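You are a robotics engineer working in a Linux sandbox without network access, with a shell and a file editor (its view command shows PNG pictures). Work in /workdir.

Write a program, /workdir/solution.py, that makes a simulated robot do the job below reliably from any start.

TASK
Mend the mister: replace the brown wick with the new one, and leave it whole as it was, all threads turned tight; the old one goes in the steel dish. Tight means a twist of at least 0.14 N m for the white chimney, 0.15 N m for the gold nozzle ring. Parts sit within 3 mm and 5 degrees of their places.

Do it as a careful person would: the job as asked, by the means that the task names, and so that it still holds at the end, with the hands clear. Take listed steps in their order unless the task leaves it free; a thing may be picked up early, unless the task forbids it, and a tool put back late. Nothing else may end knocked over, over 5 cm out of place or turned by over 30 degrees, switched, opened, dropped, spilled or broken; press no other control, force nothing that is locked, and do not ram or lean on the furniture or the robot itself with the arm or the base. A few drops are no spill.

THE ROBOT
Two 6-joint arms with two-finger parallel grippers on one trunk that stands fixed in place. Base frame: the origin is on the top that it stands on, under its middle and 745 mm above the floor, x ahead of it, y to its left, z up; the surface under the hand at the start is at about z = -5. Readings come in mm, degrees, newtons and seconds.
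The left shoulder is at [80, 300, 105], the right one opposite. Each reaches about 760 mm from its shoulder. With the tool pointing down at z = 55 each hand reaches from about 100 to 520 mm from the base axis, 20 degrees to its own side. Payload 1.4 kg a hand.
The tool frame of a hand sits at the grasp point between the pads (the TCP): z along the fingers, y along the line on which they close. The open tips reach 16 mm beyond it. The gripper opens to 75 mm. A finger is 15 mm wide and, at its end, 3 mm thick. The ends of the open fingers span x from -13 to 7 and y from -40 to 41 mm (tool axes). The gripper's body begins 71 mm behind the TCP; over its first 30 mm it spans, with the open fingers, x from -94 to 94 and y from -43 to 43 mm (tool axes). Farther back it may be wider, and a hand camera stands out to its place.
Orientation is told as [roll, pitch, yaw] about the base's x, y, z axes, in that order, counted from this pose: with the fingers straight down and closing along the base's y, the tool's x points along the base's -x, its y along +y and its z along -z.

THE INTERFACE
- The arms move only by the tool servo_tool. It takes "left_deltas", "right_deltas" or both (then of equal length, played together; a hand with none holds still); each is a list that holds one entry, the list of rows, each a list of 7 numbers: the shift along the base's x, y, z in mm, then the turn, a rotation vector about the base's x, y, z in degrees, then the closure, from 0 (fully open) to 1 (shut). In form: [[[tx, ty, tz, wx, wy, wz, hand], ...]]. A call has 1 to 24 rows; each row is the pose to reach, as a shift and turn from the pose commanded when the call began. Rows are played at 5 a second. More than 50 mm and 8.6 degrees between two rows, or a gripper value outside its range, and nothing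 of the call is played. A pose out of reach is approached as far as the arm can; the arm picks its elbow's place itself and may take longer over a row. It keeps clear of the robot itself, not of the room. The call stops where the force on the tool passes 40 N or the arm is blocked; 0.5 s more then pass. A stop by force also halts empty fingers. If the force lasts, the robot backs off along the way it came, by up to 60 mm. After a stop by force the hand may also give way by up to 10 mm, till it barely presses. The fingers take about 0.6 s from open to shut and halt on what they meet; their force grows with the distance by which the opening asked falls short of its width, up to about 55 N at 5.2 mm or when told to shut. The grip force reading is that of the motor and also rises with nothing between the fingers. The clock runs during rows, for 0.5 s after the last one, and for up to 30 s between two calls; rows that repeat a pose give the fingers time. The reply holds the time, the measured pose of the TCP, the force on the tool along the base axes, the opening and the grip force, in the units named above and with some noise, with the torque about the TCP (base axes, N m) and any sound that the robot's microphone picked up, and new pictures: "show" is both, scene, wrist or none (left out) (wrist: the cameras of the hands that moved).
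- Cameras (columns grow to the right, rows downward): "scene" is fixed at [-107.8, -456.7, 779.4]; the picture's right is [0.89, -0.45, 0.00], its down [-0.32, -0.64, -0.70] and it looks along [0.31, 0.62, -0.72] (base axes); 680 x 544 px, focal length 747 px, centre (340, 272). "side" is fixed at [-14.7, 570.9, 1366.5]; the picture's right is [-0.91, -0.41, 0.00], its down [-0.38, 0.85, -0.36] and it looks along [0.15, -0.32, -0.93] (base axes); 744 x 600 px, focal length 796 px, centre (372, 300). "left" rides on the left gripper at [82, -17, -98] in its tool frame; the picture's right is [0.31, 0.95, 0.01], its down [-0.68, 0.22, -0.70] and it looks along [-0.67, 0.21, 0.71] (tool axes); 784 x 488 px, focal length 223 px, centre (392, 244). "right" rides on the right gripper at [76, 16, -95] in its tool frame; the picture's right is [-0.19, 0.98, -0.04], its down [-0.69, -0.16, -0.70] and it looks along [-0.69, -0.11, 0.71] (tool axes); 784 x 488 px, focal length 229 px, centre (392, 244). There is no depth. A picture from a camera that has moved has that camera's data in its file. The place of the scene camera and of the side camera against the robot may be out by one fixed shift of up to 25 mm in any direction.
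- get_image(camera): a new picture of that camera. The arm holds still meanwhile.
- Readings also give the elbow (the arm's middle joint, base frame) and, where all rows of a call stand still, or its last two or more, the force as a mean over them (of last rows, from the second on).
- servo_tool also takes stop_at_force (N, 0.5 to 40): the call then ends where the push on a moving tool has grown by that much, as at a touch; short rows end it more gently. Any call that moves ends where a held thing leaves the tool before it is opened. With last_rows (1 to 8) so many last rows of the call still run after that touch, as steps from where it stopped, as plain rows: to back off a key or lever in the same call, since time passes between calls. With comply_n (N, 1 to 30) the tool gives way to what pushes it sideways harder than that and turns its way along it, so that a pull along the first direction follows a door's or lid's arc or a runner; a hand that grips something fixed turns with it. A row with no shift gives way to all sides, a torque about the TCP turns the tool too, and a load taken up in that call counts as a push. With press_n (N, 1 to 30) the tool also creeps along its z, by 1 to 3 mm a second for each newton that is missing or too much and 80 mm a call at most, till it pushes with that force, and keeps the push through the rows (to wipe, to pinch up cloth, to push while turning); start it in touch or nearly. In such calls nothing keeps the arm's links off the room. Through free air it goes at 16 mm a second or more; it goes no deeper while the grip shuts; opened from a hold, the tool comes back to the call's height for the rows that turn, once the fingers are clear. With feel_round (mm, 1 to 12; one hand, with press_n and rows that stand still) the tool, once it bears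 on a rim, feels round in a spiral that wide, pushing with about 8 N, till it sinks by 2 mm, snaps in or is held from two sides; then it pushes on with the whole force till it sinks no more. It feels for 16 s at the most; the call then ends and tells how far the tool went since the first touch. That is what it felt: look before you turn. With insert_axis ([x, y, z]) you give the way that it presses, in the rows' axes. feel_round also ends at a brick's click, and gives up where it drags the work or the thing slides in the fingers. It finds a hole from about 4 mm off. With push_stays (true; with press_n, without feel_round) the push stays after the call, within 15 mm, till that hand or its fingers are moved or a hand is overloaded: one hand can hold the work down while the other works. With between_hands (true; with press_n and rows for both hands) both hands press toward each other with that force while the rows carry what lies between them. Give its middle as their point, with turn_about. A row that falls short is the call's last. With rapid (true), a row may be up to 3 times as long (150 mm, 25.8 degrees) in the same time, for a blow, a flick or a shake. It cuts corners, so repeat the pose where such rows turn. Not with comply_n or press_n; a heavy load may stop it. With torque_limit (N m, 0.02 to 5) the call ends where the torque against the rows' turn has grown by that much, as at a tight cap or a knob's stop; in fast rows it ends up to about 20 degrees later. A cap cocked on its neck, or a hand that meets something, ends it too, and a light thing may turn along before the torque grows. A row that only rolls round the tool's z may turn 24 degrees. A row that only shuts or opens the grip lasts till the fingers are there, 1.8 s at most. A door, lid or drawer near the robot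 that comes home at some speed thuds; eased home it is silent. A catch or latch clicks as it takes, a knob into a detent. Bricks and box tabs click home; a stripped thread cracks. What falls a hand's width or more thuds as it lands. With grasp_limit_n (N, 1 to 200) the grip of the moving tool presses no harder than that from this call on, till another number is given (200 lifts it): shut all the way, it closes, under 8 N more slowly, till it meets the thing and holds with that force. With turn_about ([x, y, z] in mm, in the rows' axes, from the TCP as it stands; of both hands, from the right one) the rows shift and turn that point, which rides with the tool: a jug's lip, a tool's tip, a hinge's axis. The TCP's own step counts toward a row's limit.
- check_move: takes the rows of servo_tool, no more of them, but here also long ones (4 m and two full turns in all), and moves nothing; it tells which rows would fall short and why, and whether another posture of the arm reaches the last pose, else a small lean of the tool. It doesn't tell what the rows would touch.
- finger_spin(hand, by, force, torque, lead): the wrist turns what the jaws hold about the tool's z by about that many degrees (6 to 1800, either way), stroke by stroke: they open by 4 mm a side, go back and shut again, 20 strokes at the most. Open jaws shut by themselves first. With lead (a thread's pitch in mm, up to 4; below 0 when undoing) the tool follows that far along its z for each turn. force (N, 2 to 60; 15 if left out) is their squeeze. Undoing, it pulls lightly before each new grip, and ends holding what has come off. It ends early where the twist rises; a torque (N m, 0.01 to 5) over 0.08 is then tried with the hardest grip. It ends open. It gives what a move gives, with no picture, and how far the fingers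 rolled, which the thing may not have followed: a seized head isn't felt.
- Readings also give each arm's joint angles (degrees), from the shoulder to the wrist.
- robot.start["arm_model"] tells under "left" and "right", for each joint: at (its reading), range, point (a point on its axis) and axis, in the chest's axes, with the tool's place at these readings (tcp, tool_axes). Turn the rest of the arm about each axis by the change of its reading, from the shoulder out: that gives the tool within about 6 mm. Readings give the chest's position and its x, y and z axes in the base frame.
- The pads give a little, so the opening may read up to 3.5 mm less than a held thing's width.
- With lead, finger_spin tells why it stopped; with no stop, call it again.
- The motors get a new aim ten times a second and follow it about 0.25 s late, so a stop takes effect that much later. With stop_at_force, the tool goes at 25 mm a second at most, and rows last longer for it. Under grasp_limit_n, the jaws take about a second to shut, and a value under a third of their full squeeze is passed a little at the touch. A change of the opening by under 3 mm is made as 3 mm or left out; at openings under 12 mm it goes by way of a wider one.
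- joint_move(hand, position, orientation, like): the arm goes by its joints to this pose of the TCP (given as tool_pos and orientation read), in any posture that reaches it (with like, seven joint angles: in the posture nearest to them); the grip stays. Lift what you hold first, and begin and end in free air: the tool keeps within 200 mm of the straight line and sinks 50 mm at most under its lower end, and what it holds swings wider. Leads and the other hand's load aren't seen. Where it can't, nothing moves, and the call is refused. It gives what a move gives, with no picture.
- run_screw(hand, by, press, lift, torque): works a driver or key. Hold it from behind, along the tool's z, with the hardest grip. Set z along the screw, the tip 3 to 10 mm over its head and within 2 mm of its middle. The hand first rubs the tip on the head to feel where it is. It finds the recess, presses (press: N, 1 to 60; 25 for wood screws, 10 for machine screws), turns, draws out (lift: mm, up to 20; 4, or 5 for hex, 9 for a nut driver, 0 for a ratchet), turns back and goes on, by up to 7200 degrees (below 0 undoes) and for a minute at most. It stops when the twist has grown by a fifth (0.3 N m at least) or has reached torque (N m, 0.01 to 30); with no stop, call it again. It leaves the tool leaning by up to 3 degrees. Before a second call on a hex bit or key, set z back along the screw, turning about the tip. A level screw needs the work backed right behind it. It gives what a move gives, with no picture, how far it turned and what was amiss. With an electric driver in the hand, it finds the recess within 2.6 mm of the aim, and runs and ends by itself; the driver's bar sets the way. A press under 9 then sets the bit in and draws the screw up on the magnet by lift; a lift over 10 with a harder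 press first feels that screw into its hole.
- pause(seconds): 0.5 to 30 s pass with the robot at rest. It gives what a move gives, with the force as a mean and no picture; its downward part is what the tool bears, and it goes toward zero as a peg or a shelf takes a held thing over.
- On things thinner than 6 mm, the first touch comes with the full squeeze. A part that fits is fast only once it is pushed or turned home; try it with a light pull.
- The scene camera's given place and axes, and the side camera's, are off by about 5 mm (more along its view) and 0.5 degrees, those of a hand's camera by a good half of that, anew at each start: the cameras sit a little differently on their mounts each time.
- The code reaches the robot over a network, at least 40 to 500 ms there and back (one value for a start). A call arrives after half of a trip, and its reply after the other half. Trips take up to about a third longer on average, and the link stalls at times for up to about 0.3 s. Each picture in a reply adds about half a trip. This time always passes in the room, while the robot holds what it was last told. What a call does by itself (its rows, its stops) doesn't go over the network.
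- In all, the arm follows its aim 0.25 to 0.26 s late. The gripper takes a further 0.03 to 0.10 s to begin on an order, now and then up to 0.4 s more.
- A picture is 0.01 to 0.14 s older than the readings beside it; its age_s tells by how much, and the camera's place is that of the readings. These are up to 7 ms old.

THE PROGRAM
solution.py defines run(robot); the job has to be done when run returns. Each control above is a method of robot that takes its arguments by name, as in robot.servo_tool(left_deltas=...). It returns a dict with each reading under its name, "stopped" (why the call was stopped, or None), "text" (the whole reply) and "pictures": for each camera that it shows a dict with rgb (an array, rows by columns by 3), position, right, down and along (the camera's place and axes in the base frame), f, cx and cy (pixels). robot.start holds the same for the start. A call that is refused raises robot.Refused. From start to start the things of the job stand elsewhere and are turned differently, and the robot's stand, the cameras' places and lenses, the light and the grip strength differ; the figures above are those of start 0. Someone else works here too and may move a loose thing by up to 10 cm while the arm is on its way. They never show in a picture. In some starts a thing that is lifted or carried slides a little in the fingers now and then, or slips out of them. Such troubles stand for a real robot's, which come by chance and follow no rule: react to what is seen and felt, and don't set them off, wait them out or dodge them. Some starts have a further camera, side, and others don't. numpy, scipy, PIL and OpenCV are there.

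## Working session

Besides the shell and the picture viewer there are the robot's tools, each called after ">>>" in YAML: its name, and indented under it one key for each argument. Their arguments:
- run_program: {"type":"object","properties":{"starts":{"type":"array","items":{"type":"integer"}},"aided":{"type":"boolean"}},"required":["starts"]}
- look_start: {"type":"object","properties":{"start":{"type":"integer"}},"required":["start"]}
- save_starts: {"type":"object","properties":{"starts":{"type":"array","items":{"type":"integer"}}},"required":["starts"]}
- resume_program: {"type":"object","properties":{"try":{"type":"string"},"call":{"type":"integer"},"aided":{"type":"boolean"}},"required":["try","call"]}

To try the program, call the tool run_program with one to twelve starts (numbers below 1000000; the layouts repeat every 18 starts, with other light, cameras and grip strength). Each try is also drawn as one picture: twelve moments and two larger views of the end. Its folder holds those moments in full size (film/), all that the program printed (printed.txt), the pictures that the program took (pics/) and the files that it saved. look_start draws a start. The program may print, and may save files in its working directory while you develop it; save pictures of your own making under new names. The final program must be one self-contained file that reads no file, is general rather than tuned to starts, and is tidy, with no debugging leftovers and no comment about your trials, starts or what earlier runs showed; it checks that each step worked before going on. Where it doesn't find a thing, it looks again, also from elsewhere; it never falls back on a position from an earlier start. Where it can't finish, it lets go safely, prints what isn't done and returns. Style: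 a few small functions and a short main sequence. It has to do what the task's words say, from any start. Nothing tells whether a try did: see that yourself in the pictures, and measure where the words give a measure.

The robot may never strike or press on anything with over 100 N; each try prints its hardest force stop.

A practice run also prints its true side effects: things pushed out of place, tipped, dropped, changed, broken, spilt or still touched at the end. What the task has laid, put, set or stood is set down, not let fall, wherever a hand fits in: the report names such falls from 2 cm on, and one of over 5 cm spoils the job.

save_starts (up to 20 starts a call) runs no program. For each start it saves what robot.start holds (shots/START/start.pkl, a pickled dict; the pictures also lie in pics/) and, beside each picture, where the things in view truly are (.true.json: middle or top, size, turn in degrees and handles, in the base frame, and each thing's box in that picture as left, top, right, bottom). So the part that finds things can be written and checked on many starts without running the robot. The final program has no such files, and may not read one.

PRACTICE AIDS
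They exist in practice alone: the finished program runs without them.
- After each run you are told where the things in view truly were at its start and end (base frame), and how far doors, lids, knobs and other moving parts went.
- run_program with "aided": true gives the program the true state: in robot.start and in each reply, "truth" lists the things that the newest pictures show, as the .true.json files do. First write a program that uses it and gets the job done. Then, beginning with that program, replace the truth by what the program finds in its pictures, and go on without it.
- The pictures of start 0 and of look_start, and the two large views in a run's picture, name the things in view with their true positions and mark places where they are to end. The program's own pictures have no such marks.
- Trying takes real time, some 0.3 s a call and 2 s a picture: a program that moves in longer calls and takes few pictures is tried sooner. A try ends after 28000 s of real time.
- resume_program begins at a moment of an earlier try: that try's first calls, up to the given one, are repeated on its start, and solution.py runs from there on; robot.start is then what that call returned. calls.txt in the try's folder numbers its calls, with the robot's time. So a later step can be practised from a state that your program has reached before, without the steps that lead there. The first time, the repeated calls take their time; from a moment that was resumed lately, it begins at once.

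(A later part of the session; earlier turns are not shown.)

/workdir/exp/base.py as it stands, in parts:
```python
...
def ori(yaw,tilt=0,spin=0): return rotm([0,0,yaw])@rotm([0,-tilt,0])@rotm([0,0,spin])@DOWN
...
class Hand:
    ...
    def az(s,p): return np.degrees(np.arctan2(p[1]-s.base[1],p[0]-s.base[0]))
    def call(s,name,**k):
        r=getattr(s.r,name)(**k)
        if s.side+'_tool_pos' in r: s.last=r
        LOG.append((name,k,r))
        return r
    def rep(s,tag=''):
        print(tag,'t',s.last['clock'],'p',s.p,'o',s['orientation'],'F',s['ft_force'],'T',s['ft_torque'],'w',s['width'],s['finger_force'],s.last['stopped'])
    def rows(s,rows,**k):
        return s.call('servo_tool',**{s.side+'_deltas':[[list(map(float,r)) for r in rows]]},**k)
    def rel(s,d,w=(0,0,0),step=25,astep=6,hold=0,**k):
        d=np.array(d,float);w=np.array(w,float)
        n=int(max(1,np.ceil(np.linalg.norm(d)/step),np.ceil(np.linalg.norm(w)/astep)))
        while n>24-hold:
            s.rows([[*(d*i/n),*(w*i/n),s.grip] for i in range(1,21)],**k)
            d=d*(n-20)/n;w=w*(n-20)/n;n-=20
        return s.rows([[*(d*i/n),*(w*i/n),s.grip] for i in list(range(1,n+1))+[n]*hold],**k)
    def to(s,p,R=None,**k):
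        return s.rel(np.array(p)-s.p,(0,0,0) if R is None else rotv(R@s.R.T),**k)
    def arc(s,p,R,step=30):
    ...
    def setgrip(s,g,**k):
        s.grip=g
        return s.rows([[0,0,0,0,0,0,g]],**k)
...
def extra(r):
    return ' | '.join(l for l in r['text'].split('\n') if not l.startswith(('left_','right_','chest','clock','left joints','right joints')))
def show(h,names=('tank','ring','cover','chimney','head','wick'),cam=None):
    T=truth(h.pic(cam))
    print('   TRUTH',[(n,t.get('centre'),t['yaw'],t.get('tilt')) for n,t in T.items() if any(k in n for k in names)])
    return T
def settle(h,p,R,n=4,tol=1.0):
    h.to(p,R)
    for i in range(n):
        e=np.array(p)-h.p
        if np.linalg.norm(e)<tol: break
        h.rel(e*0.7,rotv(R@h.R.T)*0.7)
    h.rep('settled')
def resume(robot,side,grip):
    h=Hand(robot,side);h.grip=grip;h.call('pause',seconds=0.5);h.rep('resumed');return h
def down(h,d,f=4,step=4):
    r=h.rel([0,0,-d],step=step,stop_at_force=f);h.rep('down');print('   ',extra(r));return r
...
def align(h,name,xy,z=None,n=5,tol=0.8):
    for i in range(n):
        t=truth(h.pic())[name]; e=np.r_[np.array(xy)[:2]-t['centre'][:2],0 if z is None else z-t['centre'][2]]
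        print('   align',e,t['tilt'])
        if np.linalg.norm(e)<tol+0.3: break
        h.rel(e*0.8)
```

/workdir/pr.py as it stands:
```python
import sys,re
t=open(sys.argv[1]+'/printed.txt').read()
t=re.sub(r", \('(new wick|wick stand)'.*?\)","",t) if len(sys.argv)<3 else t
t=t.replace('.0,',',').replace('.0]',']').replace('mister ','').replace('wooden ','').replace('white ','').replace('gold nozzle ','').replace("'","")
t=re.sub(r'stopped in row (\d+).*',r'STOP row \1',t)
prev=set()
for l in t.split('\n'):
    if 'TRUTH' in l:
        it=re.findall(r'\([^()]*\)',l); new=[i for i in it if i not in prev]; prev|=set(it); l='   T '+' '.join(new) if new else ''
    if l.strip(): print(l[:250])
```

```bash
cd /workdir; python3 pr.py runs/007_start0 all | cut -c1-170 | head -90
```

```text
resumed t 390.6 p [171.   46.7 100.4] o [  0.2 -30.5 -66.7] F [0.6 0.3 0.4] T [-0.04  0.02 -0.01] w 52.3 0.1 None
settled t 396.4 p [169.9  49.6  71.6] o [  0.1 -30.3 -66.5] F [-1.7  0.7 -0.7] T [ 0.02  0.04 -0.03] w 37.4 0.1 None
   T (tank, [171, 48, 25], 33, 0) (new wick, [131, -126, 36], 101, 0) (black mist head, [243, 100, 6], 53, 0) (cover, [279, 303, 32], 101, 0) (chimney, [215, 174, 34], 89
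shut t 398.8 p [167.5  48.6  71.7] o [ -0.5 -30.4 -66.2] F [ 0.4 -1.8  2. ] T [ 0.04  0.01 -0.05] w 27.4 11.3 None
   T (brown wick, [171, 49, 39], 24, 0)
lift t 401.2 p [170.1  47.5  91.1] o [ -0.3 -31.  -66. ] F [-0.2 -0.3 -0.7] T [-0.03 -0.03 -0.01] w 13.9 0.1 STOP row 5
   T (tank, [171, 51, 25], 37, 0) (brown wick, [170, 52, 39], 28, 0)
lift t 403.8 p [171.3  44.3 151.5] o [ -0.3 -31.8 -66.3] F [-1.3  1.1 -1.2] T [ 0.   -0.03  0.  ] w 0.0 11.9 None
down t 419.8 p [298.2 504.2  25. ] o [-0.5 14.  40.7] F [0.2 0.5 1.4] T [-0.03 -0.02  0.  ] w 0.0 12.1 None
settled t 438.6 p [ 131.4 -127.9  100.1] o [  0.1 -25.  -80.6] F [ 0.5 -0.3  1.6] T [0.02 0.   0.04] w 45.1 0.0 None
settled t 444.7 p [ 130.7 -124.3   65.1] o [ -0.1 -25.5 -80.4] F [-0.9  2.9 -0.7] T [0.   0.   0.02] w 45.1 0.2 None
shut t 448.7 p [ 130.4 -124.9   65.8] o [ -0.1 -25.6 -80.7] F [-0.3 -0.6 -1.1] T [ 0.   -0.01  0.03] w 8.4 35.3 None
   T (new wick, [134, -126, 37], 103, 2)
lift t 451.5 p [ 129.8 -124.4   82.5] o [ -0.1 -25.7 -80.8] F [ 0.1  0.  -2.2] T [-0.02  0.02  0.05] w 8.4 35.3 None
   T (new wick, [134, -126, 53], 103, 2)
lift t 454.1 p [ 131.2 -127.8  145.7] o [ -0.1 -26.5 -80.9] F [-0.7  2.6 -1.7] T [-0.04 -0.03  0.  ] w 8.4 35.1 None
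   T (new wick, [134, -129, 118], 103, 3)
   align [ -1.   0. -14.] 3
   align [  0.  -2. -10.] 3
   align [ -1.  -2. -10.] 3
   align [ -4.   5. -10.] 13
   align [-5.  9. -9.] 21
   T (new wick, [177, 36, 102], 120, 30) (brown wick, [171, 52, 39], 30, 0)
down t 469.2 p [184.8  14.4 104.6] o [  0.6 -38.4 -67. ] F [-0.6  0.6 -0.2] T [-0.04  0.05  0.  ] w 8.9 15.2 STOP row 11
    stops so far: 1, the hardest at 41 N | STOP row 11
   T (new wick, [182, 26, 93], 125, 55) (brown wick, [171, 52, 39], 28, 1)
   T (new wick, [196, -7, 25], -57, 151) (brown wick, [171, 52, 39], 28, 0)
settled t 480.0 p [242.9  99.2  39.8] o [ -0.2   0.1 -47.6] F [-1.8  1.1 -1. ] T [ 0.03  0.02 -0.04] w 48.7 0.1 None
settled t 485.8 p [244.6  99.2  14.4] o [  0.3  -0.6 -47.6] F [ 2.2 -1.2  1.1] T [-0.01  0.15  0.03] w 48.7 0.1 None
shut t 488.6 p [241.3 101.   15.1] o [ -0.1   0.4 -47.6] F [-1.1  1.3 -0.3] T [-0.06 -0.05  0.01] w 24.2 20.8 None
   T (black mist head, [244, 99, 103], 55, 1)
   align [ 4. -3. -8.] 1
   align [ 3. -2. -2.] 2
   align [ 0. -1.  0.] 2
   T (black mist head, [171, 49, 92], 37, 2)
down t 501.1 p [170.6  51.3  76.8] o [ -0.4   1.4 -65.3] F [0.7 0.7 1.9] T [-0.03  0.08  0.02] w 24.2 20.7 STOP row 16
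    stops so far: 1, the hardest at 41 N | STOP row 16
   T (black mist head, [173, 51, 67], 37, 1)
   T (black mist head, [173, 51, 67], 37, 0)
settled t 513.2 p [215.8 173.7  70.2] o [  0.   -0.4 -39.2] F [ 0.9 -1.7 -0.7] T [ 0.   -0.02 -0.01] w 60.2 0.0 None
settled t 519.4 p [215.9 173.7  35.7] o [  0.   -0.3 -39. ] F [ 1.  -2.1  0.5] T [-0.02 -0.01  0.04] w 60.2 0.2 None
shut t 521.2 p [216.3 173.8  35.6] o [  0.   -0.2 -38.9] F [-1.5  1.7 -0.2] T [0.01 0.01 0.02] w 36.2 54.9 None
   T (chimney, [219, 174, 134], 90, 1)
   align [ 3. -2. -4.] 1
   align [ 3. -2. -2.] 1
   align [ 1. -3.  0.] 2
   align [ 1. -1.  1.] 2
   align [0. 1. 0.] 2
   T (chimney, [171, 47, 124], 63, 2)
down t 536.9 p [168.8  49.7  92.6] o [ -0.6   1.8 -65.8] F [1.5 0.5 2. ] T [-0.17  0.27  0.05] w 36.2 55.0 STOP row 15
    stops so far: 1, the hardest at 41 N | STOP row 15
   T (chimney, [171, 51, 88], 63, 0)
```

```bash
cd /workdir; cat >> exp/base.py <<'E'
def vturn(h,deg,dz=0,astep=10,**k):
    n=int(np.ceil(abs(deg)/astep))
    r=h.rows([[0,0,dz*i/n,0,0,deg*i/n,h.grip] for i in range(1,n+1)],**k);h.rep('turn %g'%deg);return r
def regrip(h,c,a,spin,z,g=0.3):
    h.setgrip(g);vturn(h,(a+spin-h['orientation'][2]+180)%360-180 if abs(spin)<5 else spin-((h['orientation'][2]-a+180)%360-180),astep=20)
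    settle(h,np.r_[c[:2],z],ori(a,0,spin),n=2);h.setgrip(1);h.rep('shut')
E
cat > exp/e7.py <<'E'
def main(robot):
    h=resume(robot,'left',1)
    c=np.array([171.,51,0]);a=h.az(c)
    for k in range(6):
        regrip(h,c,a,85,88)
        r=h.rows([[0,0,0,0,0,0,1]]*3,press_n=14);h.rep('press')
        for j in range(6):
            r=vturn(h,-28,astep=4,press_n=14,torque_limit=0.15);T=show(h,('tank','chimney'))
            if r['stopped']: print(extra(r));break
        if r['stopped']: break
    for j in range(8):
        r=vturn(h,-3,astep=1,press_n=20);h.call('pause',seconds=1);h.rep('rest');T=show(h,('tank','chimney'))
        if h['ft_torque'][2]>0.4:break
    for j in range(14):
        r=vturn(h,4,astep=1,press_n=20);h.call('pause',seconds=1);h.rep('rest');T=show(h,('tank','chimney'))
E
cat exp/base.py exp/e7.py > solution.py; tail -1 runs/007_start0/calls.txt
```

```text
322 537.3 s get_image
```

>>> resume_program:
  try: "007_start0"
  call: 322
  aided: true

```text
start 0: the program ran to its end; ended at 745 s after 146 calls; force stops 1, the hardest at 41 N; side effects: mist chimney is still touched; picture: runs/008_start0/film.png
truly, at the start (base frame, mm): mister tank middle [179.0, 45.0, 25.0], turned -55.0 degrees; new wick middle [131.0, -126.0, 36.0], turned 101.0 degrees; wooden cover middle [179.0, 45.0, 76.0], turned -55.0 degrees; white chimney middle [179.0, 45.0, 83.0], turned -55.0 degrees; gold nozzle ring middle [179.0, 45.0, 119.0], turned -55.0 degrees; mist dish top [289.0, 498.0, -1.0], turned -84.0 degrees; mister leaflet middle [515.0, 155.0, 128.0], turned -93.0 degrees; steel dish middle [289.0, 498.0, 6.0], turned -84.0 degrees; wick stand middle [112.0, -118.0, 11.0], turned -109.0 degrees
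truly, at the end (base frame, mm): mister tank middle [171.0, 52.0, 25.0], turned 36.0 degrees; new wick middle [195.0, -8.0, 26.0], turned -59.0 degrees; black mist head middle [172.0, 52.0, 66.0], turned 35.0 degrees; wooden cover middle [279.0, 303.0, 32.0], turned 101.0 degrees; white chimney middle [171.0, 52.0, 83.0], turned 156.0 degrees; gold nozzle ring middle [302.0, 163.0, 2.0], turned 4.0 degrees; mist dish top [289.0, 498.0, -1.0], turned -84.0 degrees; wick stand middle [112.0, -118.0, 11.0], turned -109.0 degrees; mister leaflet middle [515.0, 155.0, 128.0], turned -93.0 degrees
.1] F [ 2.9  1.8 20.7] T [ 0.3   0.07 -0.16] w 36.2 54.2 None
   TRUTH [('mister tank', [171.0, 53.0, 25.0], 36.0, 0), ('white chimney', [171.0, 53.0, 83.0], 126.0, 0)]
turn 4 t 717.6 p [169.2  51.1  85.1] o [-0.9  1.  31.7] F [ 3.2  0.6 22.1] T [ 0.5   0.05 -0.09] w 36.2 54.5 None
rest t 719.5 p [169.2  51.   85.1] o [-1.   1.1 31.8] F [ 3.7  1.7 21.8] T [ 0.33 -0.02 -0.12] w 36.2 54.6 None
   TRUTH [('mister tank', [171.0, 53.0, 25.0], 36.0, 0), ('white chimney', [171.0, 53.0, 83.0], 131.0, 0)]
turn 4 t 721.7 p [169.   50.8  85.1] o [-0.8  1.  35.8] F [ 4.2  1.9 21.9] T [ 0.33  0.14 -0.06] w 36.2 54.1 None
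rest t 723.6 p [169.   50.8  85.1] o [-0.8  1.  36. ] F [ 3.6  2.8 21.1] T [ 0.38  0.21 -0.1 ] w 36.2 54.5 None
   TRUTH [('mister tank', [171.0, 53.0, 25.0], 36.0, 0), ('white chimney', [171.0, 53.0, 83.0], 135.0, 0)]
turn 4 t 725.8 p [169.   50.7  85.1] o [-0.7  1.  39.7] F [ 5.   3.7 23. ] T [ 0.32  0.23 -0.11] w 36.2 54.0 None
rest t 727.6 p [169.   50.7  85.1] o [-0.7  1.  39.9] F [ 3.5  3.5 20.8] T [ 0.28  0.19 -0.08] w 36.2 54.2 None
   TRUTH [('mister tank', [171.0, 53.0, 25.0], 36.0, 0), ('white chimney', [171.0, 53.0, 83.0], 139.0, 0)]
turn 4 t 730.1 p [169.2  50.7  85. ] o [-0.7  1.2 43.7] F [ 3.   2.9 21.4] T [ 0.33  0.09 -0.06] w 36.2 54.4 None
rest t 732.0 p [169.3  50.6  85.2] o [-0.7  1.1 44. ] F [ 2.7  2.1 18.1] T [ 0.15  0.11 -0.06] w 36.2 54.1 None
   TRUTH [('mister tank', [171.0, 53.0, 25.0], 36.0, 0), ('white chimney', [171.0, 53.0, 83.0], 143.0, 0)]
turn 4 t 734.2 p [169.4  50.7  85.2] o [-0.6  1.1 47.7] F [ 4.   1.4 20.8] T [ 0.48  0.21 -0.05] w 36.2 54.0 None
rest t 736.1 p [169.4  50.7  85.1] o [-0.6  1.2 48.1] F [ 2.6  1.4 21. ] T [ 0.4   0.19 -0.07] w 36.2 54.3 None
   TRUTH [('mister tank', [171.0, 52.0, 25.0], 36.0, 0), ('white chimney', [171.0, 52.0, 83.0], 148.0, 0)]
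turn 4 t 738.4 p [169.2  50.5  85.2] o [-0.5  1.  51.7] F [ 3.6  2.3 19.1] T [ 0.13  0.27 -0.1 ] w 36.2 54.4 None
rest t 740.3 p [169.3  50.6  85.1] o [-0.6  1.1 52.1] F [ 3.   2.3 20.5] T [ 0.38  0.24 -0.1 ] w 36.2 54.4 None
   TRUTH [('mister tank', [171.0, 52.0, 25.0], 36.0, 0), ('white chimney', [171.0, 52.0, 83.0], 152.0, 0)]
turn 4 t 742.5 p [169.2  50.5  84.8] o [-0.5  1.2 55.9] F [ 5.1  5.7 21.5] T [ 0.12  0.29 -0.08] w 36.2 54.8 None
rest t 744.3 p [169.2  50.4  84.8] o [-0.5  1.1 56.1] F [ 4.4  5.  21.7] T [ 0.18  0.26 -0.06] w 36.2 54.6 None
   TRUTH [('mister tank', [171.0, 52.0, 25.0], 36.0, 0), ('white chimney', [171.0, 52.0, 83.0], 156.0, 0)]
```

```bash
cd /workdir; python3 pr.py runs/008_start0 | sed -E 's/ w [0-9.]+ [0-9.]+ None//' | grep -v -E "^turn (-3|4) " | cut -c1-150 | paste -sd' ' | sed -E 's/ (turn|rest|settled|shut|press)/\n\1/g' | grep -v -E "^(settled|shut)" | cut -c1-190
```

```text
resumed t 538.8 p [169.6  47.8  92.9] o [ -0.3   1.7 -66.3] F [ 0.4  1.3 -0.3] T [-0.03  0.19 -0.02]
turn 85.2265 t 542.0 p [170.   50.8  92.3] o [ 0.7  1.5 17. ] F [ 0.1 -1.5  0.2] T [ 0.03 -0.02 -0.03]
press t 548.7 p [170.5  50.5  85.8] o [-0.9 -0.1 19.8] F [ 3.9 -1.8 21.2] T [ 0.97  0.24 -0.08]
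turn -28 t 550.9 p [170.   49.6  85.9] o [-1.3  0.  -7.7] F [ 3.3  3.2 15.2] T [-0.45  0.17  0.07]    T (tank, [171, 51, 25], 37, 0) (chimney, [171, 51, 88], 35, 0)
turn -28 t 553.7 p [169.4  49.4  85.3] o [ -1.6  -0.1 -35.6] F [-0.8  2.5 15.9] T [-0.59 -0.09  0.09]    T (chimney, [171, 51, 88], 7, 0)
turn -28 t 556.5 p [168.7  49.9  85. ] o [ -1.5  -0.8 -63.3] F [ 1.4 -0.2 14.3] T [-0.05  0.31  0.03]    T (chimney, [171, 51, 88], -20, 0)
turn -28 t 559.3 p [169.   50.9  84.5] o [ -1.3  -0.9 -91. ] F [ 0.5 -3.5 16.1] T [-0.03  0.17  0.05]    T (chimney, [171, 51, 88], -48, 0)
turn -28 t 562.2 p [169.   51.7  84.1] o [  -0.9   -1.  -118.7] F [-3.2 -3.  16.1] T [ 0.08 -0.13  0.06]    T (chimney, [171, 51, 87], -76, 0)
turn -28 t 564.9 p [169.9  52.2  83.7] o [  -0.7   -0.6 -146. ] F [-3.5  2.6 15.1] T [-0.77 -0.03  0.08]    T (tank, [172, 52, 25], 35, 0) (chimney, [173, 51, 87], -104, 0)
turn 165.927 t 570.6 p [170.   53.9  79.6] o [ 0.   0.1 13.6] F [ 1.3 -1.1 -0.1] T [-0.01  0.01 -0.02]
press t 577.1 p [171.   50.8  86.9] o [-0.5 -0.1 19.6] F [ 2.5  0.6 18.8] T [ 0.51 -0.04 -0.05]
turn -28 t 579.3 p [170.4  50.7  86.7] o [-0.7 -0.1 -7.8] F [ 3.1  2.4 15.4] T [-0.35  0.1   0.05]    T (tank, [173, 52, 25], 35, 0) (chimney, [172, 52, 87], -130, 0)
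turn -28 t 582.1 p [170.   51.   85.9] o [ -0.6  -0.1 -35.8] F [ 1.   1.8 15.7] T [-0.47  0.13  0.06]    T (chimney, [172, 52, 87], -158, 0)
turn -28 t 584.9 p [169.7  51.5  85.6] o [ -0.6  -0.2 -63.6] F [ 0.7  0.9 13. ] T [-0.38  0.25  0.03]    T (chimney, [172, 52, 86], 173, 0)
turn -28 t 587.7 p [169.   52.1  85.6] o [ -0.2  -0.5 -92. ] F [ 1.3 -2.1 13.4] T [-0.11  0.51  0.05]    T (chimney, [172, 52, 86], 145, 0)
turn -28 t 590.5 p [170.4  53.2  85. ] o [   0.2   -0.2 -119.3] F [-0.9 -1.7 13.3] T [-0.15  0.06 -0.01]    T (chimney, [172, 52, 86], 117, 0)
turn -28 t 593.5 p [170.9  53.5  84.2] o [   0.6    0.  -146.5] F [-4.1  0.7 14.4] T [-0.53 -0.25  0.07]    T (chimney, [173, 52, 86], 90, 0)
turn 166.027 t 599.2 p [171.3  53.5  79.1] o [ 0.6 -0.1 13.6] F [ 0.7 -2.   0.4] T [-0.02 -0.03 -0.02]
press t 605.7 p [169.5  51.7  84.7] o [-0.4  0.3 19.9] F [ 3.4 -0.4 21.5] T [ 0.5   0.   -0.04]
turn -28 t 608.3 p [169.7  50.5  85.4] o [-0.8  0.3 -7.9] F [ 1.7  3.  13.3] T [-0.58 -0.11  0.08]    T (chimney, [172, 52, 85], 61, 0)
turn -28 t 611.1 p [168.6  50.9  85.3] o [ -0.7   0.2 -36.1] F [ 3.7  1.9 17.1] T [-0.6   0.34  0.06]    T (chimney, [172, 52, 86], 33, 1)
turn -28 t 613.9 p [168.1  52.4  84.6] o [ -0.4   0.  -63.8] F [ 3.2 -0.3 13.3] T [-0.35  0.53  0.07]    T (tank, [172, 53, 25], 35, 0) (chimney, [172, 53, 85], 5, 0)
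turn -28 t 616.7 p [168.3  53.4  84.2] o [  0.1   0.2 -92. ] F [ 1.5 -2.  13.7] T [-0.17  0.27  0.05]    T (chimney, [172, 53, 85], -23, 0)
turn -28 t 619.6 p [169.2  54.1  83.6] o [   0.4    0.9 -119.2] F [-1.7  0.3 11. ] T [-0.26 -0.1   0.07]    T (chimney, [172, 53, 85], -50, 0)
turn -28 t 622.4 p [170.6  54.4  82.9] o [   0.7    1.3 -146.5] F [-3.6  0.  12.9] T [-0.51 -0.28  0.06]    T (chimney, [172, 53, 84], -78, 0)
turn 167.527 t 626.9 p [168.1  54.2  77.3] o [ 0.6  0.5 14.9] F [ 1.  -2.   0.2] T [ 0.04  0.   -0.02]
press t 633.3 p [170.1  51.6  87.1] o [-0.3  0.3 19.7] F [ 3.2  1.1 23.4] T [ 0.27 -0.04  0.  ]
turn -28 t 635.6 p [169.7  51.1  87.3] o [-0.4 -0.2 -8. ] F [ 2.   2.6 13.4] T [-0.55  0.13  0.05]    T (chimney, [172, 53, 84], -106, 0)
turn -28 t 638.4 p [169.4  51.3  86.8] o [ -0.3  -0.2 -36. ] F [ 1.5  1.2 13.3] T [-0.45  0.2   0.03]    T (chimney, [172, 53, 84], -134, 0)
turn -28 t 641.2 p [168.7  51.9  86.5] o [ -0.3  -0.6 -63.9] F [ 3.3 -1.  13.6] T [-0.2   0.42  0.07]    T (chimney, [172, 53, 84], -162, 0)
turn -28 t 644.0 p [168.7  52.7  86. ] o [  0.   -0.5 -91.6] F [-0.2 -1.3 12.6] T [-0.13  0.1   0.06]    T (chimney, [172, 53, 83], 170, 0)
turn -28 t 646.7 p [169.7  53.8  85.4] o [   0.5   -0.4 -119.3] F [-0.9 -1.9 13.7] T [-0.14  0.04  0.09]    T (chimney, [172, 53, 83], 141, 0)
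turn -28 t 649.5 p [170.4  54.2  84.8] o [   0.9   -0.2 -146.4] F [-2.8 -0.3 12.7] T [-0.12  0.01  0.22]    T (chimney, [172, 53, 83], 114, 0)
turn 165.827 t 655.3 p [170.5  54.5  79.1] o [ 0.4  0.  13. ] F [-0.2 -1.   0.2] T [-0.03  0.01  0.  ]
press t 661.9 p [170.3  51.5  87.3] o [-0.5  0.2 19.3] F [ 2.7  0.7 21. ] T [ 0.28 -0.03 -0.03]
turn -28 t 663.2 p [170.4  51.4  88.4] o [-0.4  0.4 16. ] F [ 2.2 -2.3  4.7] T [ 0.09  0.08 -0.28] w 36.2 55.0 STOP row 3    T (tank, [172, 53, 25], 36, 0) (chimney, [172, 53, 83], 111, 0) s
rest t 667.1 p [169.7  51.5  86.3] o [-0.7  0.5 16.1] F [ 3.3  1.4 22.7] T [ 0.15 -0.13  0.05]    T (chimney, [172, 53, 83], 112, 0)
rest t 670.9 p [169.6  51.2  86.7] o [-0.2  0.6 14.1] F [ 1.7  2.9 19.9] T [-0.08 -0.18  0.2 ]    T (chimney, [172, 53, 83], 110, 0)
rest t 674.9 p [169.4  51.3  86.7] o [-0.4  0.6 11.6] F [ 4.6  1.6 20.9] T [0.16 0.05 0.26]    T (chimney, [172, 53, 83], 108, 0)
rest t 678.9 p [169.4  51.1  86.5] o [-0.2  0.8  8.3] F [ 2.8  2.5 20.3] T [-0.09 -0.11  0.23]    T (chimney, [172, 53, 83], 105, 0)
rest t 682.8 p [169.4  51.2  86.5] o [-0.3  0.7  6.1] F [ 1.3  1.5 17.7] T [-0.12 -0.16  0.33]    T (chimney, [172, 53, 83], 103, 0)
rest t 686.8 p [168.9  51.2  85.9] o [-0.3  0.8  3.5] F [ 4.9  2.  20.5] T [ 0.09 -0.04  0.42]
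rest t 690.9 p [169.   51.3  85.6] o [-0.7  0.5  3.7] F [ 3.4  0.  21.3] T [ 0.18 -0.06 -0.08]    T (tank, [171, 53, 25], 35, 0) (chimney, [171, 53, 83], 103, 0)
rest t 695.0 p [169.3  51.4  85.4] o [-1.1  0.8  6.2] F [ 2.7  0.9 21.8] T [ 0.23 -0.12 -0.3 ]    T (chimney, [171, 53, 83], 105, 0)
rest t 699.2 p [169.2  51.2  85.4] o [-0.9  0.7  9.7] F [ 3.1  2.5 20.5] T [-0.13 -0.13 -0.31]    T (chimney, [171, 53, 83], 109, 0)
rest t 703.3 p [169.3  51.2  85.4] o [-1.   0.7 14.3] F [ 2.8  1.2 18.6] T [-0.08 -0.16 -0.28]    T (chimney, [171, 53, 83], 113, 0)
rest t 707.3 p [169.3  51.1  85.3] o [-0.9  0.7 18.5] F [ 3.6  1.7 22.6] T [ 0.02 -0.15 -0.23]    T (tank, [171, 53, 25], 36, 0) (chimney, [171, 53, 83], 117, 0)
rest t 711.3 p [169.2  51.   85.3] o [-0.9  0.9 22.7] F [ 3.8  2.5 20.4] T [ 0.01 -0.12 -0.19]    T (chimney, [171, 53, 83], 121, 0)
rest t 715.4 p [169.1  51.   85.3] o [-0.9  0.8 27.1] F [ 2.9  1.8 20.7] T [ 0.3   0.07 -0.16]    T (chimney, [171, 53, 83], 126, 0)
rest t 719.5 p [169.2  51.   85.1] o [-1.   1.1 31.8] F [ 3.7  1.7 21.8] T [ 0.33 -0.02 -0.12]    T (chimney, [171, 53, 83], 131, 0)
rest t 723.6 p [169.   50.8  85.1] o [-0.8  1.  36. ] F [ 3.6  2.8 21.1] T [ 0.38  0.21 -0.1 ]    T (chimney, [171, 53, 83], 135, 0)
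rest t 727.6 p [169.   50.7  85.1] o [-0.7  1.  39.9] F [ 3.5  3.5 20.8] T [ 0.28  0.19 -0.08]    T (chimney, [171, 53, 83], 139, 0)
rest t 732.0 p [169.3  50.6  85.2] o [-0.7  1.1 44. ] F [ 2.7  2.1 18.1] T [ 0.15  0.11 -0.06]    T (chimney, [171, 53, 83], 143, 0)
rest t 736.1 p [169.4  50.7  85.1] o [-0.6  1.2 48.1] F [ 2.6  1.4 21. ] T [ 0.4   0.19 -0.07]    T (tank, [171, 52, 25], 36, 0) (chimney, [171, 52, 83], 148, 0)
rest t 740.3 p [169.3  50.6  85.1] o [-0.6  1.1 52.1] F [ 3.   2.3 20.5] T [ 0.38  0.24 -0.1 ]    T (chimney, [171, 52, 83], 152, 0)
rest t 744.3 p [169.2  50.4  84.8] o [-0.5  1.1 56.1] F [ 4.4  5.  21.7] T [ 0.18  0.26 -0.06]    T (chimney, [171, 52, 83], 156, 0)
```

```bash
cd /workdir
cat > exp/e8.py <<'E'
def main(robot):
    h=resume(robot,'left',1)
    c=np.array([171.,52,0]);a=h.az(c)
    r=vturn(h,-60,astep=2,press_n=20,torque_limit=0.25);print(extra(r));show(h)
    h.setgrip(0.3);h.rel([0,0,75]);h.to(c+[0,0,160],ori(a,10));h.grip=0.2
    p=np.array([279.,303,0]);b=h.az(p);u=np.array([np.cos(np.radians(b)),np.sin(np.radians(b)),0])
    h.arc(p+[0,0,170],ori(b,25));settle(h,p+[0,0,100],ori(b,25));show(h);settle(h,p+[0,0,74]-3*u,ori(b,25));show(h)
    h.setgrip(1);h.rep('shut');h.rel([0,0,140]);show(h)
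    h.arc(c+[0,0,215],ori(a,25));align(h,'wooden cover',c+[4,0,0],170);show(h)
    for i in range(4):
        r=down(h,25,f=6,step=3);show(h)
        if r['stopped']:break
    h.setgrip(0.2);show(h);h.rel([0,0,40]);show(h)
    p=np.array([302.,163,0]);b=h.az(p);h.grip=0.3
    h.arc(p+[0,0,150],ori(b));settle(h,p+[0,0,40],ori(b));show(h);settle(h,p+[0,0,17],ori(b));show(h)
    h.setgrip(1);h.rep('shut');h.rel([0,0,135]);show(h)
    h.arc(c+[0,0,155],ori(a));align(h,'gold nozzle ring',c,135);show(h)
    down(h,20,step=2);show(h)
    z=h.p[2]
    for k in range(6):
        if k: regrip(h,c,a,85,z)
        r=h.rows([[0,0,0,0,0,0,1]]*3,press_n=14);h.rep('press')
        for j in range(3 if k else 1):
            r=vturn(h,-56,astep=4,press_n=14,torque_limit=0.15);T=show(h)
            if r['stopped']: print(extra(r));break
        if r['stopped']: break
    for j in range(12):
        r=vturn(h,-5,astep=1,press_n=30);print(extra(r));h.call('pause',seconds=1);h.rep('rest');T=show(h)
E
cat exp/base.py exp/e8.py > solution.py; tail -1 runs/008_start0/calls.txt
```

```text
468 744.7 s get_image
```

>>> resume_program:
  try: "008_start0"
  call: 468
  aided: true

```text
start 0: the program crashed; ended at 747 s after 2 calls; force stops 0; side effects: mist chimney is still touched; picture: runs/009_start0/film.png
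truly, at the start (base frame, mm): mister tank middle [179.0, 45.0, 25.0], turned -55.0 degrees; new wick middle [131.0, -126.0, 36.0], turned 101.0 degrees; wooden cover middle [179.0, 45.0, 76.0], turned -55.0 degrees; white chimney middle [179.0, 45.0, 83.0], turned -55.0 degrees; gold nozzle ring middle [179.0, 45.0, 119.0], turned -55.0 degrees; mist dish top [289.0, 498.0, -1.0], turned -84.0 degrees; mister leaflet middle [515.0, 155.0, 128.0], turned -93.0 degrees; steel dish middle [289.0, 498.0, 6.0], turned -84.0 degrees; wick stand middle [112.0, -118.0, 11.0], turned -109.0 degrees
truly, at the end (base frame, mm): mister tank middle [171.0, 52.0, 25.0], turned 36.0 degrees; new wick middle [195.0, -8.0, 26.0], turned -59.0 degrees; wooden cover middle [279.0, 303.0, 32.0], turned 101.0 degrees; white chimney middle [170.0, 52.0, 83.0], turned 156.0 degrees; gold nozzle ring middle [302.0, 163.0, 2.0], turned 4.0 degrees; mist dish top [289.0, 498.0, -1.0], turned -84.0 degrees; wick stand middle [112.0, -118.0, 11.0], turned -109.0 degrees; mister leaflet middle [515.0, 155.0, 128.0], turned -93.0 degrees
resumed t 746.3 p [169.1  50.4  84.8] o [-0.5  1.1 56.1] F [ 4.   3.6 21.5] T [ 0.26  0.33 -0.08] w 36.2 54.8 None
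Traceback (most recent call last):
  File "solution.py", line 56, in run
    try: main(robot)
         ~~~~^^^^^^^
  File "solution.py", line 94, in main
    r=vturn(h,-60,astep=2,press_n=20,torque_limit=0.25);print(extra(r));show(h)
  File "solution.py", line 87, in vturn
    r=h.rows([[0,0,dz*i/n,0,0,deg*i/n,h.grip] for i in range(1,n+1)],**k);h.rep('turn %g'%deg);return r
  File "solution.py", line 27, in rows
    return s.call('servo_tool',**{s.side+'_deltas':[[list(map(float,r)) for r in rows]]},**k)
           ~~~~~~^^^^^^^^^^^^^^^^^^^^^^^^^^^^^^^^^^^^^^^^^^^^^^^^^^^^^^^^^^^^^^^^^^^^^^^^^^^^
  File "solution.py", line 20, in call
    r=getattr(s.r,name)(**k)
Refused: the rows must be a list of 1 to 24 entries
```

```bash
cd /workdir; python3 pr.py runs/009_start0 | sed -E 's/ None//; s/ t [0-9.]+//; s/stops so far: 1, the hardest at 41 N//' | grep -v -E "^turn (-5) " | cut -c1-150 | paste -sd' ' | sed -E 's/ (turn|rest|settled|shut|press|down)/\n\1/g; s/ +/ /g' | grep -v -E "^(settled)" | cut -c1-210
```

```text
resumed p [169.1 50.4 84.8] o [-0.5 1.1 56.1] F [ 4. 3.6 21.5] T [ 0.26 0.33 -0.08] w 36.2 54.8 Traceback (most recent call last): File "<frozen runpy>", line 203, in _run_module_as_main File "<frozen runpy>", 
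```

```bash
cd /workdir; sed -i 's/vturn(h,-60,astep=2,/vturn(h,-60,astep=3,/' exp/e8.py; cat exp/base.py exp/e8.py > solution.py
```

```text
(no output)
```

>>> resume_program:
  try: "008_start0"
  call: 468
  aided: true

```text
start 0: the program ran to its end; ended at 990 s after 160 calls; force stops 0; side effects: mist cover is still touched; mist nozzle is still touched; picture: runs/010_start0/film.png
truly, at the start (base frame, mm): mister tank middle [179.0, 45.0, 25.0], turned -55.0 degrees; new wick middle [131.0, -126.0, 36.0], turned 101.0 degrees; wooden cover middle [179.0, 45.0, 76.0], turned -55.0 degrees; white chimney middle [179.0, 45.0, 83.0], turned -55.0 degrees; gold nozzle ring middle [179.0, 45.0, 119.0], turned -55.0 degrees; mist dish top [289.0, 498.0, -1.0], turned -84.0 degrees; mister leaflet middle [515.0, 155.0, 128.0], turned -93.0 degrees; steel dish middle [289.0, 498.0, 6.0], turned -84.0 degrees; wick stand middle [112.0, -118.0, 11.0], turned -109.0 degrees
truly, at the end (base frame, mm): mister tank middle [172.0, 53.0, 25.0], turned 33.0 degrees; new wick middle [196.0, -29.0, 0.0], turned -149.0 degrees; wooden cover middle [173.0, 53.0, 76.0], turned 37.0 degrees; white chimney middle [172.0, 53.0, 83.0], turned 101.0 degrees; gold nozzle ring middle [172.0, 53.0, 119.0], turned -81.0 degrees; mist dish top [289.0, 498.0, -1.0], turned -84.0 degrees; wick stand middle [112.0, -118.0, 11.0], turned -109.0 degrees; mister leaflet middle [515.0, 155.0, 128.0], turned -93.0 degrees
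], -66.0, 0), ('wick stand', [112.0, -118.0, 11.0], -109.0, 0)]
turn -5 t 975.2 p [170.4  57.1 124.8] o [   1.2    1.4 -178.2] F [-7.1 -1.3 31.2] T [0.34 0.37 0.55] w 27.8 54.6 None
stops so far: 1, the hardest at 41 N
rest t 977.0 p [170.4  57.1 124.7] o [   1.1    1.4 -178.6] F [-7.4 -0.8 32.2] T [0.36 0.34 0.46] w 27.8 54.8 None
   TRUTH [('mister tank', [172.0, 53.0, 25.0], 33.0, 0), ('new wick', [196.0, -29.0, 0.0], -149.0, 90), ('wooden cover', [173.0, 53.0, 76.0], 38.0, 0), ('white chimney', [172.0, 53.0, 83.0], 102.0, 0), ('gold nozzle ring', [172.0, 53.0, 119.0], -70.0, 0), ('wick stand', [112.0, -118.0, 11.0], -109.0, 0)]
turn -5 t 979.5 p [170.6  57.  124.7] o [  1.    1.4 176.5] F [-6.6  1.7 27.1] T [0.08 0.17 0.41] w 27.8 55.1 None
stops so far: 1, the hardest at 41 N
rest t 981.4 p [170.6  56.9 124.7] o [  0.7   1.4 176.3] F [-6.   1.6 24.6] T [0.06 0.31 0.38] w 27.8 55.1 None
   TRUTH [('mister tank', [172.0, 53.0, 25.0], 33.0, 0), ('new wick', [196.0, -29.0, 0.0], -149.0, 90), ('wooden cover', [173.0, 53.0, 76.0], 38.0, 0), ('white chimney', [172.0, 53.0, 83.0], 101.0, 0), ('gold nozzle ring', [172.0, 53.0, 119.0], -75.0, 0), ('wick stand', [112.0, -118.0, 11.0], -109.0, 0)]
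turn -5 t 983.7 p [170.8  57.1 124.8] o [  0.9   1.5 171.8] F [-6.6  1.  29.4] T [0.31 0.31 0.55] w 27.8 54.9 None
stops so far: 1, the hardest at 41 N
rest t 985.6 p [170.8  57.  124.7] o [  0.9   1.5 171.4] F [-7.4  2.1 29.3] T [0.12 0.24 0.39] w 27.8 54.5 None
   TRUTH [('mister tank', [172.0, 53.0, 25.0], 33.0, 0), ('new wick', [196.0, -29.0, 0.0], -149.0, 90), ('wooden cover', [173.0, 53.0, 76.0], 37.0, 0), ('white chimney', [172.0, 53.0, 83.0], 101.0, 0), ('gold nozzle ring', [172.0, 53.0, 119.0], -80.0, 0), ('wick stand', [112.0, -118.0, 11.0], -109.0, 0)]
turn -5 t 987.3 p [170.5  57.2 124.6] o [  1.    1.9 170.7] F [-6.3 -1.3 30.5] T [0.73 0.27 0.58] w 27.8 55.1 None
left hand out of reach, approached as far as the arm can: row 2 (row 2: joint 6 at its end (1 is at the shoulder); short by 0.0 mm and 1.0 degrees) | stops so far: 1, the hardest at 41 N
rest t 989.2 p [170.5  57.1 124.6] o [  1.    2.  170.5] F [-6.   1.5 29.3] T [0.3  0.31 0.4 ] w 27.8 54.9 None
   TRUTH [('mister tank', [172.0, 53.0, 25.0], 33.0, 0), ('new wick', [196.0, -29.0, 0.0], -149.0, 90), ('wooden cover', [173.0, 53.0, 76.0], 37.0, 0), ('white chimney', [172.0, 53.0, 83.0], 101.0, 0), ('gold nozzle ring', [172.0, 53.0, 119.0], -81.0, 0), ('wick stand', [112.0, -118.0, 11.0], -109.0, 0)]
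```

```bash
cd /workdir; python3 pr.py runs/010_start0 | sed -E 's/ None//; s/ t [0-9.]+//; s/stops so far: 1, the hardest at 41 N//' | grep -v -E "^turn (-5) " | cut -c1-150 | paste -sd' ' | sed -E 's/ (turn|rest|settled|shut|press|down)/\n\1/g; s/ +/ /g' | grep -v -E "^(settled)" | cut -c1-240
```

```text
resumed p [169. 50.2 84.8] o [-0.5 1.1 56.1] F [ 3.2 4.3 21.5] T [ 0.28 0.31 -0.06] w 36.2 54.4
turn -60 p [167.8 50.4 85. ] o [-0.7 1.3 2.2] F [ 2.5 -1.9 4.5] T [-0.02 -0.04 -0.04] w 36.0 53.8 STOP row 20 | STOP row 20 T (tank, [170, 52, 25], 36, 0) (cover, [279, 303, 32], 101, 0) (chimney, [170, 52, 83], 104, 0) (ring, [302, 163, 2]
shut p [276.4 303.2 73.6] o [ 0.1 -25.4 0.6] F [0.4 0.6 1.5] T [-0.1 0.04 -0.02] w 31.9 54.8 T (cover, [282, 304, 170], 104, 1) align [5. 0. 5.] 2 align [1. 4. 1.] 2 align [1. 2. 1.] 2 align [0. 0. 0.] 2 T (cover, [175, 52, 170], 41, 2)
down p [170.1 60.1 196.2] o [ -0.1 -22.6 -65.2] F [ 0.6 -1.6 1.3] T [0.05 0.01 0.02] w 31.2 54.7 T (cover, [174, 57, 147], 41, 3)
down p [170.1 59.7 170.8] o [ -0.1 -22.6 -65.2] F [ 1.9 -0.9 0. ] T [ 0.04 -0.02 0.01] w 31.2 54.5 T (cover, [174, 57, 121], 41, 3)
down p [169.4 56.5 147.5] o [ -1.3 -23.2 -65. ] F [ 1.2 -2.9 2.8] T [0. 0.05 0. ] w 31.2 54.7 T (cover, [172, 53, 97], 41, 1) (chimney, [171, 52, 83], 104, 0)
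down p [168.1 55.7 126.5] o [ -1.3 -23.6 -65.3] F [-0.6 1.5 -1.7] T [-0.06 0.03 -0.04] w 31.2 55.1 STOP row 9 | STOP row 9 T (cover, [172, 53, 77], 41, 1) T (cover, [171, 53, 76], 41, 0)
shut p [302.2 163.2 15.4] o [ -0.1 0. -29.5] F [ 0.5 -0.6 0.5] T [-0.02 0. 0.01] w 27.8 55.3 T (ring, [305, 163, 139], 5, 1) align [ 0. 2. -4.] 1 align [ 2. -4. 0.] 2 align [ 1. -1. -1.] 2 align [1. 0. 0.] 2 T (ring, [170, 52, 135], -32, 2)
down p [169.4 52.2 138.3] o [ -0.1 1.3 -65.8] F [-1.2 2.8 -3.9] T [-0.04 0.19 0. ] w 27.8 55.5 STOP row 9 | STOP row 9 T (tank, [171, 52, 25], 36, 0) (cover, [171, 52, 76], 41, 0) (ring, [170, 52, 122], -32, 0)
press p [168.9 51.9 136.6] o [ -0.1 0.8 -65.9] F [ 0.2 -1.1 19.5] T [-0.15 0.09 -0.04] w 27.8 54.9
turn -56 p [169.4 53.9 136. ] o [ 0.4 1.1 -120.1] F [-2.1 -3.1 15.3] T [0. 0. 0.03] w 27.8 55.0 T (ring, [171, 52, 121], -86, 0)
turn 139.712 p [169.6 55.4 130.3] o [ 0.7 0.8 14.1] F [ 0.8 -1.4 1.2] T [-0.02 -0.03 0. ] w 52.8 0.0
shut p [171.3 51.9 140.2] o [ 0. -0.2 20. ] F [-0.8 -0.6 -0.2] T [-0.05 -0.03 0.06] w 27.8 54.9
press p [170.6 51.8 138.3] o [-0.9 0.1 20.1] F [ 2.2 -0.1 19.7] T [ 0.18 -0.08 0.06] w 27.6 55.0
turn -56 p [169.5 51.7 138. ] o [ -0.9 -0.8 -35.2] F [ 0.3 0.7 14.2] T [-0.12 -0.06 0.06] w 27.6 55.0 T (ring, [171, 52, 121], -145, 0)
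turn -56 p [168.7 52.6 137. ] o [ 0. -0.9 -91.4] F [ 0.3 -2.4 16.4] T [-0.14 0.19 0.03] w 27.6 55.7 T (ring, [170, 52, 121], 158, 0)
turn -56 p [169.5 54.1 136.5] o [ 0.5 -0.5 -146.9] F [-3.8 -1.7 14. ] T [-0.14 -0.07 0.07] w 27.6 55.1 T (ring, [171, 52, 121], 103, 0)
turn 166.812 p [170.1 54.2 133.2] o [ 0.2 -0.2 14.4] F [ 1.3 -1.6 0.7] T [0.02 0.01 0. ] w 52.6 0.0
shut p [172.1 52.6 138.1] o [ 0. -0.1 19.5] F [-0.5 -1.3 0.6] T [0.1 0.03 0.01] w 28.8 54.8
press p [170.6 52.3 136.5] o [-1. 0.4 19.7] F [ 4.1 1.6 21.4] T [ 0.2 -0.03 0.01] w 28.8 55.0
turn -56 p [169.4 51.5 135.8] o [ -0.9 -0.6 -35.6] F [ 3.2 -1.7 16.2] T [-0.13 0.13 0.04] w 28.8 55.0 T (ring, [170, 52, 121], 46, 0)
turn -56 p [168.4 52.3 135.4] o [ 0. -0.8 -91.6] F [ 0. -3.5 12.1] T [-0.03 0.19 0.05] w 28.8 55.4 T (ring, [170, 53, 120], -11, 0)
turn -56 p [169.2 54.2 134.1] o [ 0.7 -0.2 -147.6] F [-4.8 -3. 13.8] T [0.07 0.02 0.06] w 28.6 54.2 T (tank, [171, 53, 25], 36, 0) (chimney, [171, 53, 83], 104, 0) (ring, [171, 53, 120], -69, 0)
turn 167.312 p [169.8 56.6 130.2] o [ 0.5 0.2 14.5] F [ 0.8 -0.5 1.2] T [-0.02 -0.02 -0.05] w 52.6 0.0
shut p [171.2 52. 139. ] o [-0.1 -0.1 19.8] F [ 0.3 -0.6 0.1] T [-0.11 0.02 0. ] w 28.8 54.7
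press p [170.2 52.1 137.2] o [-0.9 0.4 19.9] F [ 3.5 -0.7 20.9] T [ 0.2 -0.09 0.02] w 28.8 55.2
turn -56 p [169.2 51.4 136.6] o [ -0.8 -0.2 -35.3] F [ 0.4 0.4 14.8] T [-0.03 -0.1 0.03] w 28.8 55.5 T (chimney, [170, 53, 83], 104, 0) (ring, [170, 53, 120], -123, 0)
turn -56 p [168.6 52.9 135.8] o [ 0. -0.5 -91.8] F [ 0.5 -3.9 17.3] T [-0.03 0.19 0. ] w 28.8 54.6 T (tank, [170, 53, 25], 36, 0) (ring, [170, 53, 120], -180, 0)
turn -56 p [169.5 54.5 134.9] o [ 0.4 0. -147.4] F [-3. -2.1 13.8] T [ 0.03 -0.02 0.06] w 28.8 54.6 T (ring, [171, 53, 119], 125, 0)
turn 167.412 p [169.8 56.9 130.8] o [ 0.5 0. 15. ] F [ 1.2 -2. 0.4] T [ 0.01 -0.01 -0.03] w 52.8 0.0
shut p [171.4 52.2 139.1] o [ 0. -0.1 19.7] F [ 2.1 -2.2 2.6] T [ 0.04 -0.02 0.05] w 27.6 55.2
press p [170.2 52. 137.9] o [-0.4 0.2 19.6] F [ 3. 0.1 16.2] T [ 0.17 -0.03 0.02] w 27.6 54.6
turn -56 p [169. 51.3 136.9] o [ -0.4 -0.1 -35.6] F [ 1.4 1. 14.8] T [-0.18 -0.08 0.05] w 27.6 55.6 T (ring, [170, 53, 119], 70, 0)
turn -56 p [168. 52.7 136.2] o [ 0.2 -0.2 -91.9] F [-0.1 -3.1 15.6] T [-0.06 0.26 0.07] w 27.6 54.6 T (ring, [170, 53, 119], 14, 0)
turn -56 p [169. 54. 135.6] o [ 0.5 0.2 -137.7] F [-0.8 2. 0.8] T [-0.12 -0.03 -0.18] w 27.6 54.8 STOP row 13 T (ring, [171, 53, 119], -31, 0) | STOP row 13 
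rest p [168.4 56.1 129.1] o [ 1.6 0.3 -139.4] F [-5.3 -1.4 26.8] T [0.14 0.16 0.27] w 27.8 55.0 T (tank, [171, 53, 25], 35, 0) (cover, [171, 53, 76], 40, 0) (ring, [171, 53, 119], -32, 0) 
rest p [168.6 56. 128.4] o [ 1.6 0.7 -144.3] F [-5. -1.9 30.5] T [0.17 0.23 0.31] w 27.8 55.3 T (chimney, [171, 53, 83], 103, 0) (ring, [171, 53, 119], -37, 0) 
rest p [169.2 56.2 127.7] o [ 1.5 0.7 -149.2] F [-7.3 -0.7 29.6] T [0.1 0.17 0.4 ] w 28.1 55.2 T (cover, [172, 53, 76], 40, 0) (ring, [171, 53, 119], -41, 0) 
rest p [169.3 56.5 126.3] o [ 1.3 0.9 -154.4] F [-7.2 -3.4 28. ] T [0.37 0.14 0.32] w 28.1 54.7 T (ring, [171, 53, 119], -46, 0) 
rest p [169.7 56.9 125.3] o [ 1.3 1.2 -159.5] F [-7.3 -1.9 30.8] T [0.43 0.18 0.27] w 28.1 55.2 T (cover, [172, 53, 76], 39, 0) (ring, [171, 53, 119], -51, 0) 
rest p [169.9 57. 125. ] o [ 1.3 1.3 -164.3] F [-9. -2.5 32.7] T [0.43 0.17 0.37] w 28.1 54.9 T (tank, [171, 53, 25], 34, 0) (chimney, [172, 53, 83], 102, 0) (ring, [172, 53, 119], -56, 0) 
rest p [170.1 57. 125. ] o [ 1.2 1.3 -168.8] F [-8.7 0.2 27.4] T [0.41 0.18 0.39] w 28.1 54.7 T (tank, [172, 53, 25], 34, 0) (ring, [172, 53, 119], -60, 0) 
rest p [170.2 57.1 124.8] o [ 1.2 1.3 -174.4] F [-6.7 -1.7 31.5] T [0.37 0.23 0.34] w 28.1 55.2 T (cover, [173, 53, 76], 38, 0) (ring, [172, 53, 119], -66, 0) 
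rest p [170.4 57.1 124.7] o [ 1.1 1.4 -178.6] F [-7.4 -0.8 32.2] T [0.36 0.34 0.46] w 27.8 54.8 T (tank, [172, 53, 25], 33, 0) (ring, [172, 53, 119], -70, 0) 
rest p [170.6 56.9 124.7] o [ 0.7 1.4 176.3] F [-6. 1.6 24.6] T [0.06 0.31 0.38] w 27.8 55.1 T (chimney, [172, 53, 83], 101, 0) (ring, [172, 53, 119], -75, 0) 
rest p [170.8 57. 124.7] o [ 0.9 1.5 171.4] F [-7.4 2.1 29.3] T [0.12 0.24 0.39] w 27.8 54.5 T (cover, [173, 53, 76], 37, 0) (ring, [172, 53, 119], -80, 0) left hand out of reach, approached as far as the arm can: row 2 (row 2: joint 6 at i
rest p [170.5 57.1 124.6] o [ 1. 2. 170.5] F [-6. 1.5 29.3] T [0.3 0.31 0.4 ] w 27.8 54.9 T (ring, [172, 53, 119], -81, 0)
```

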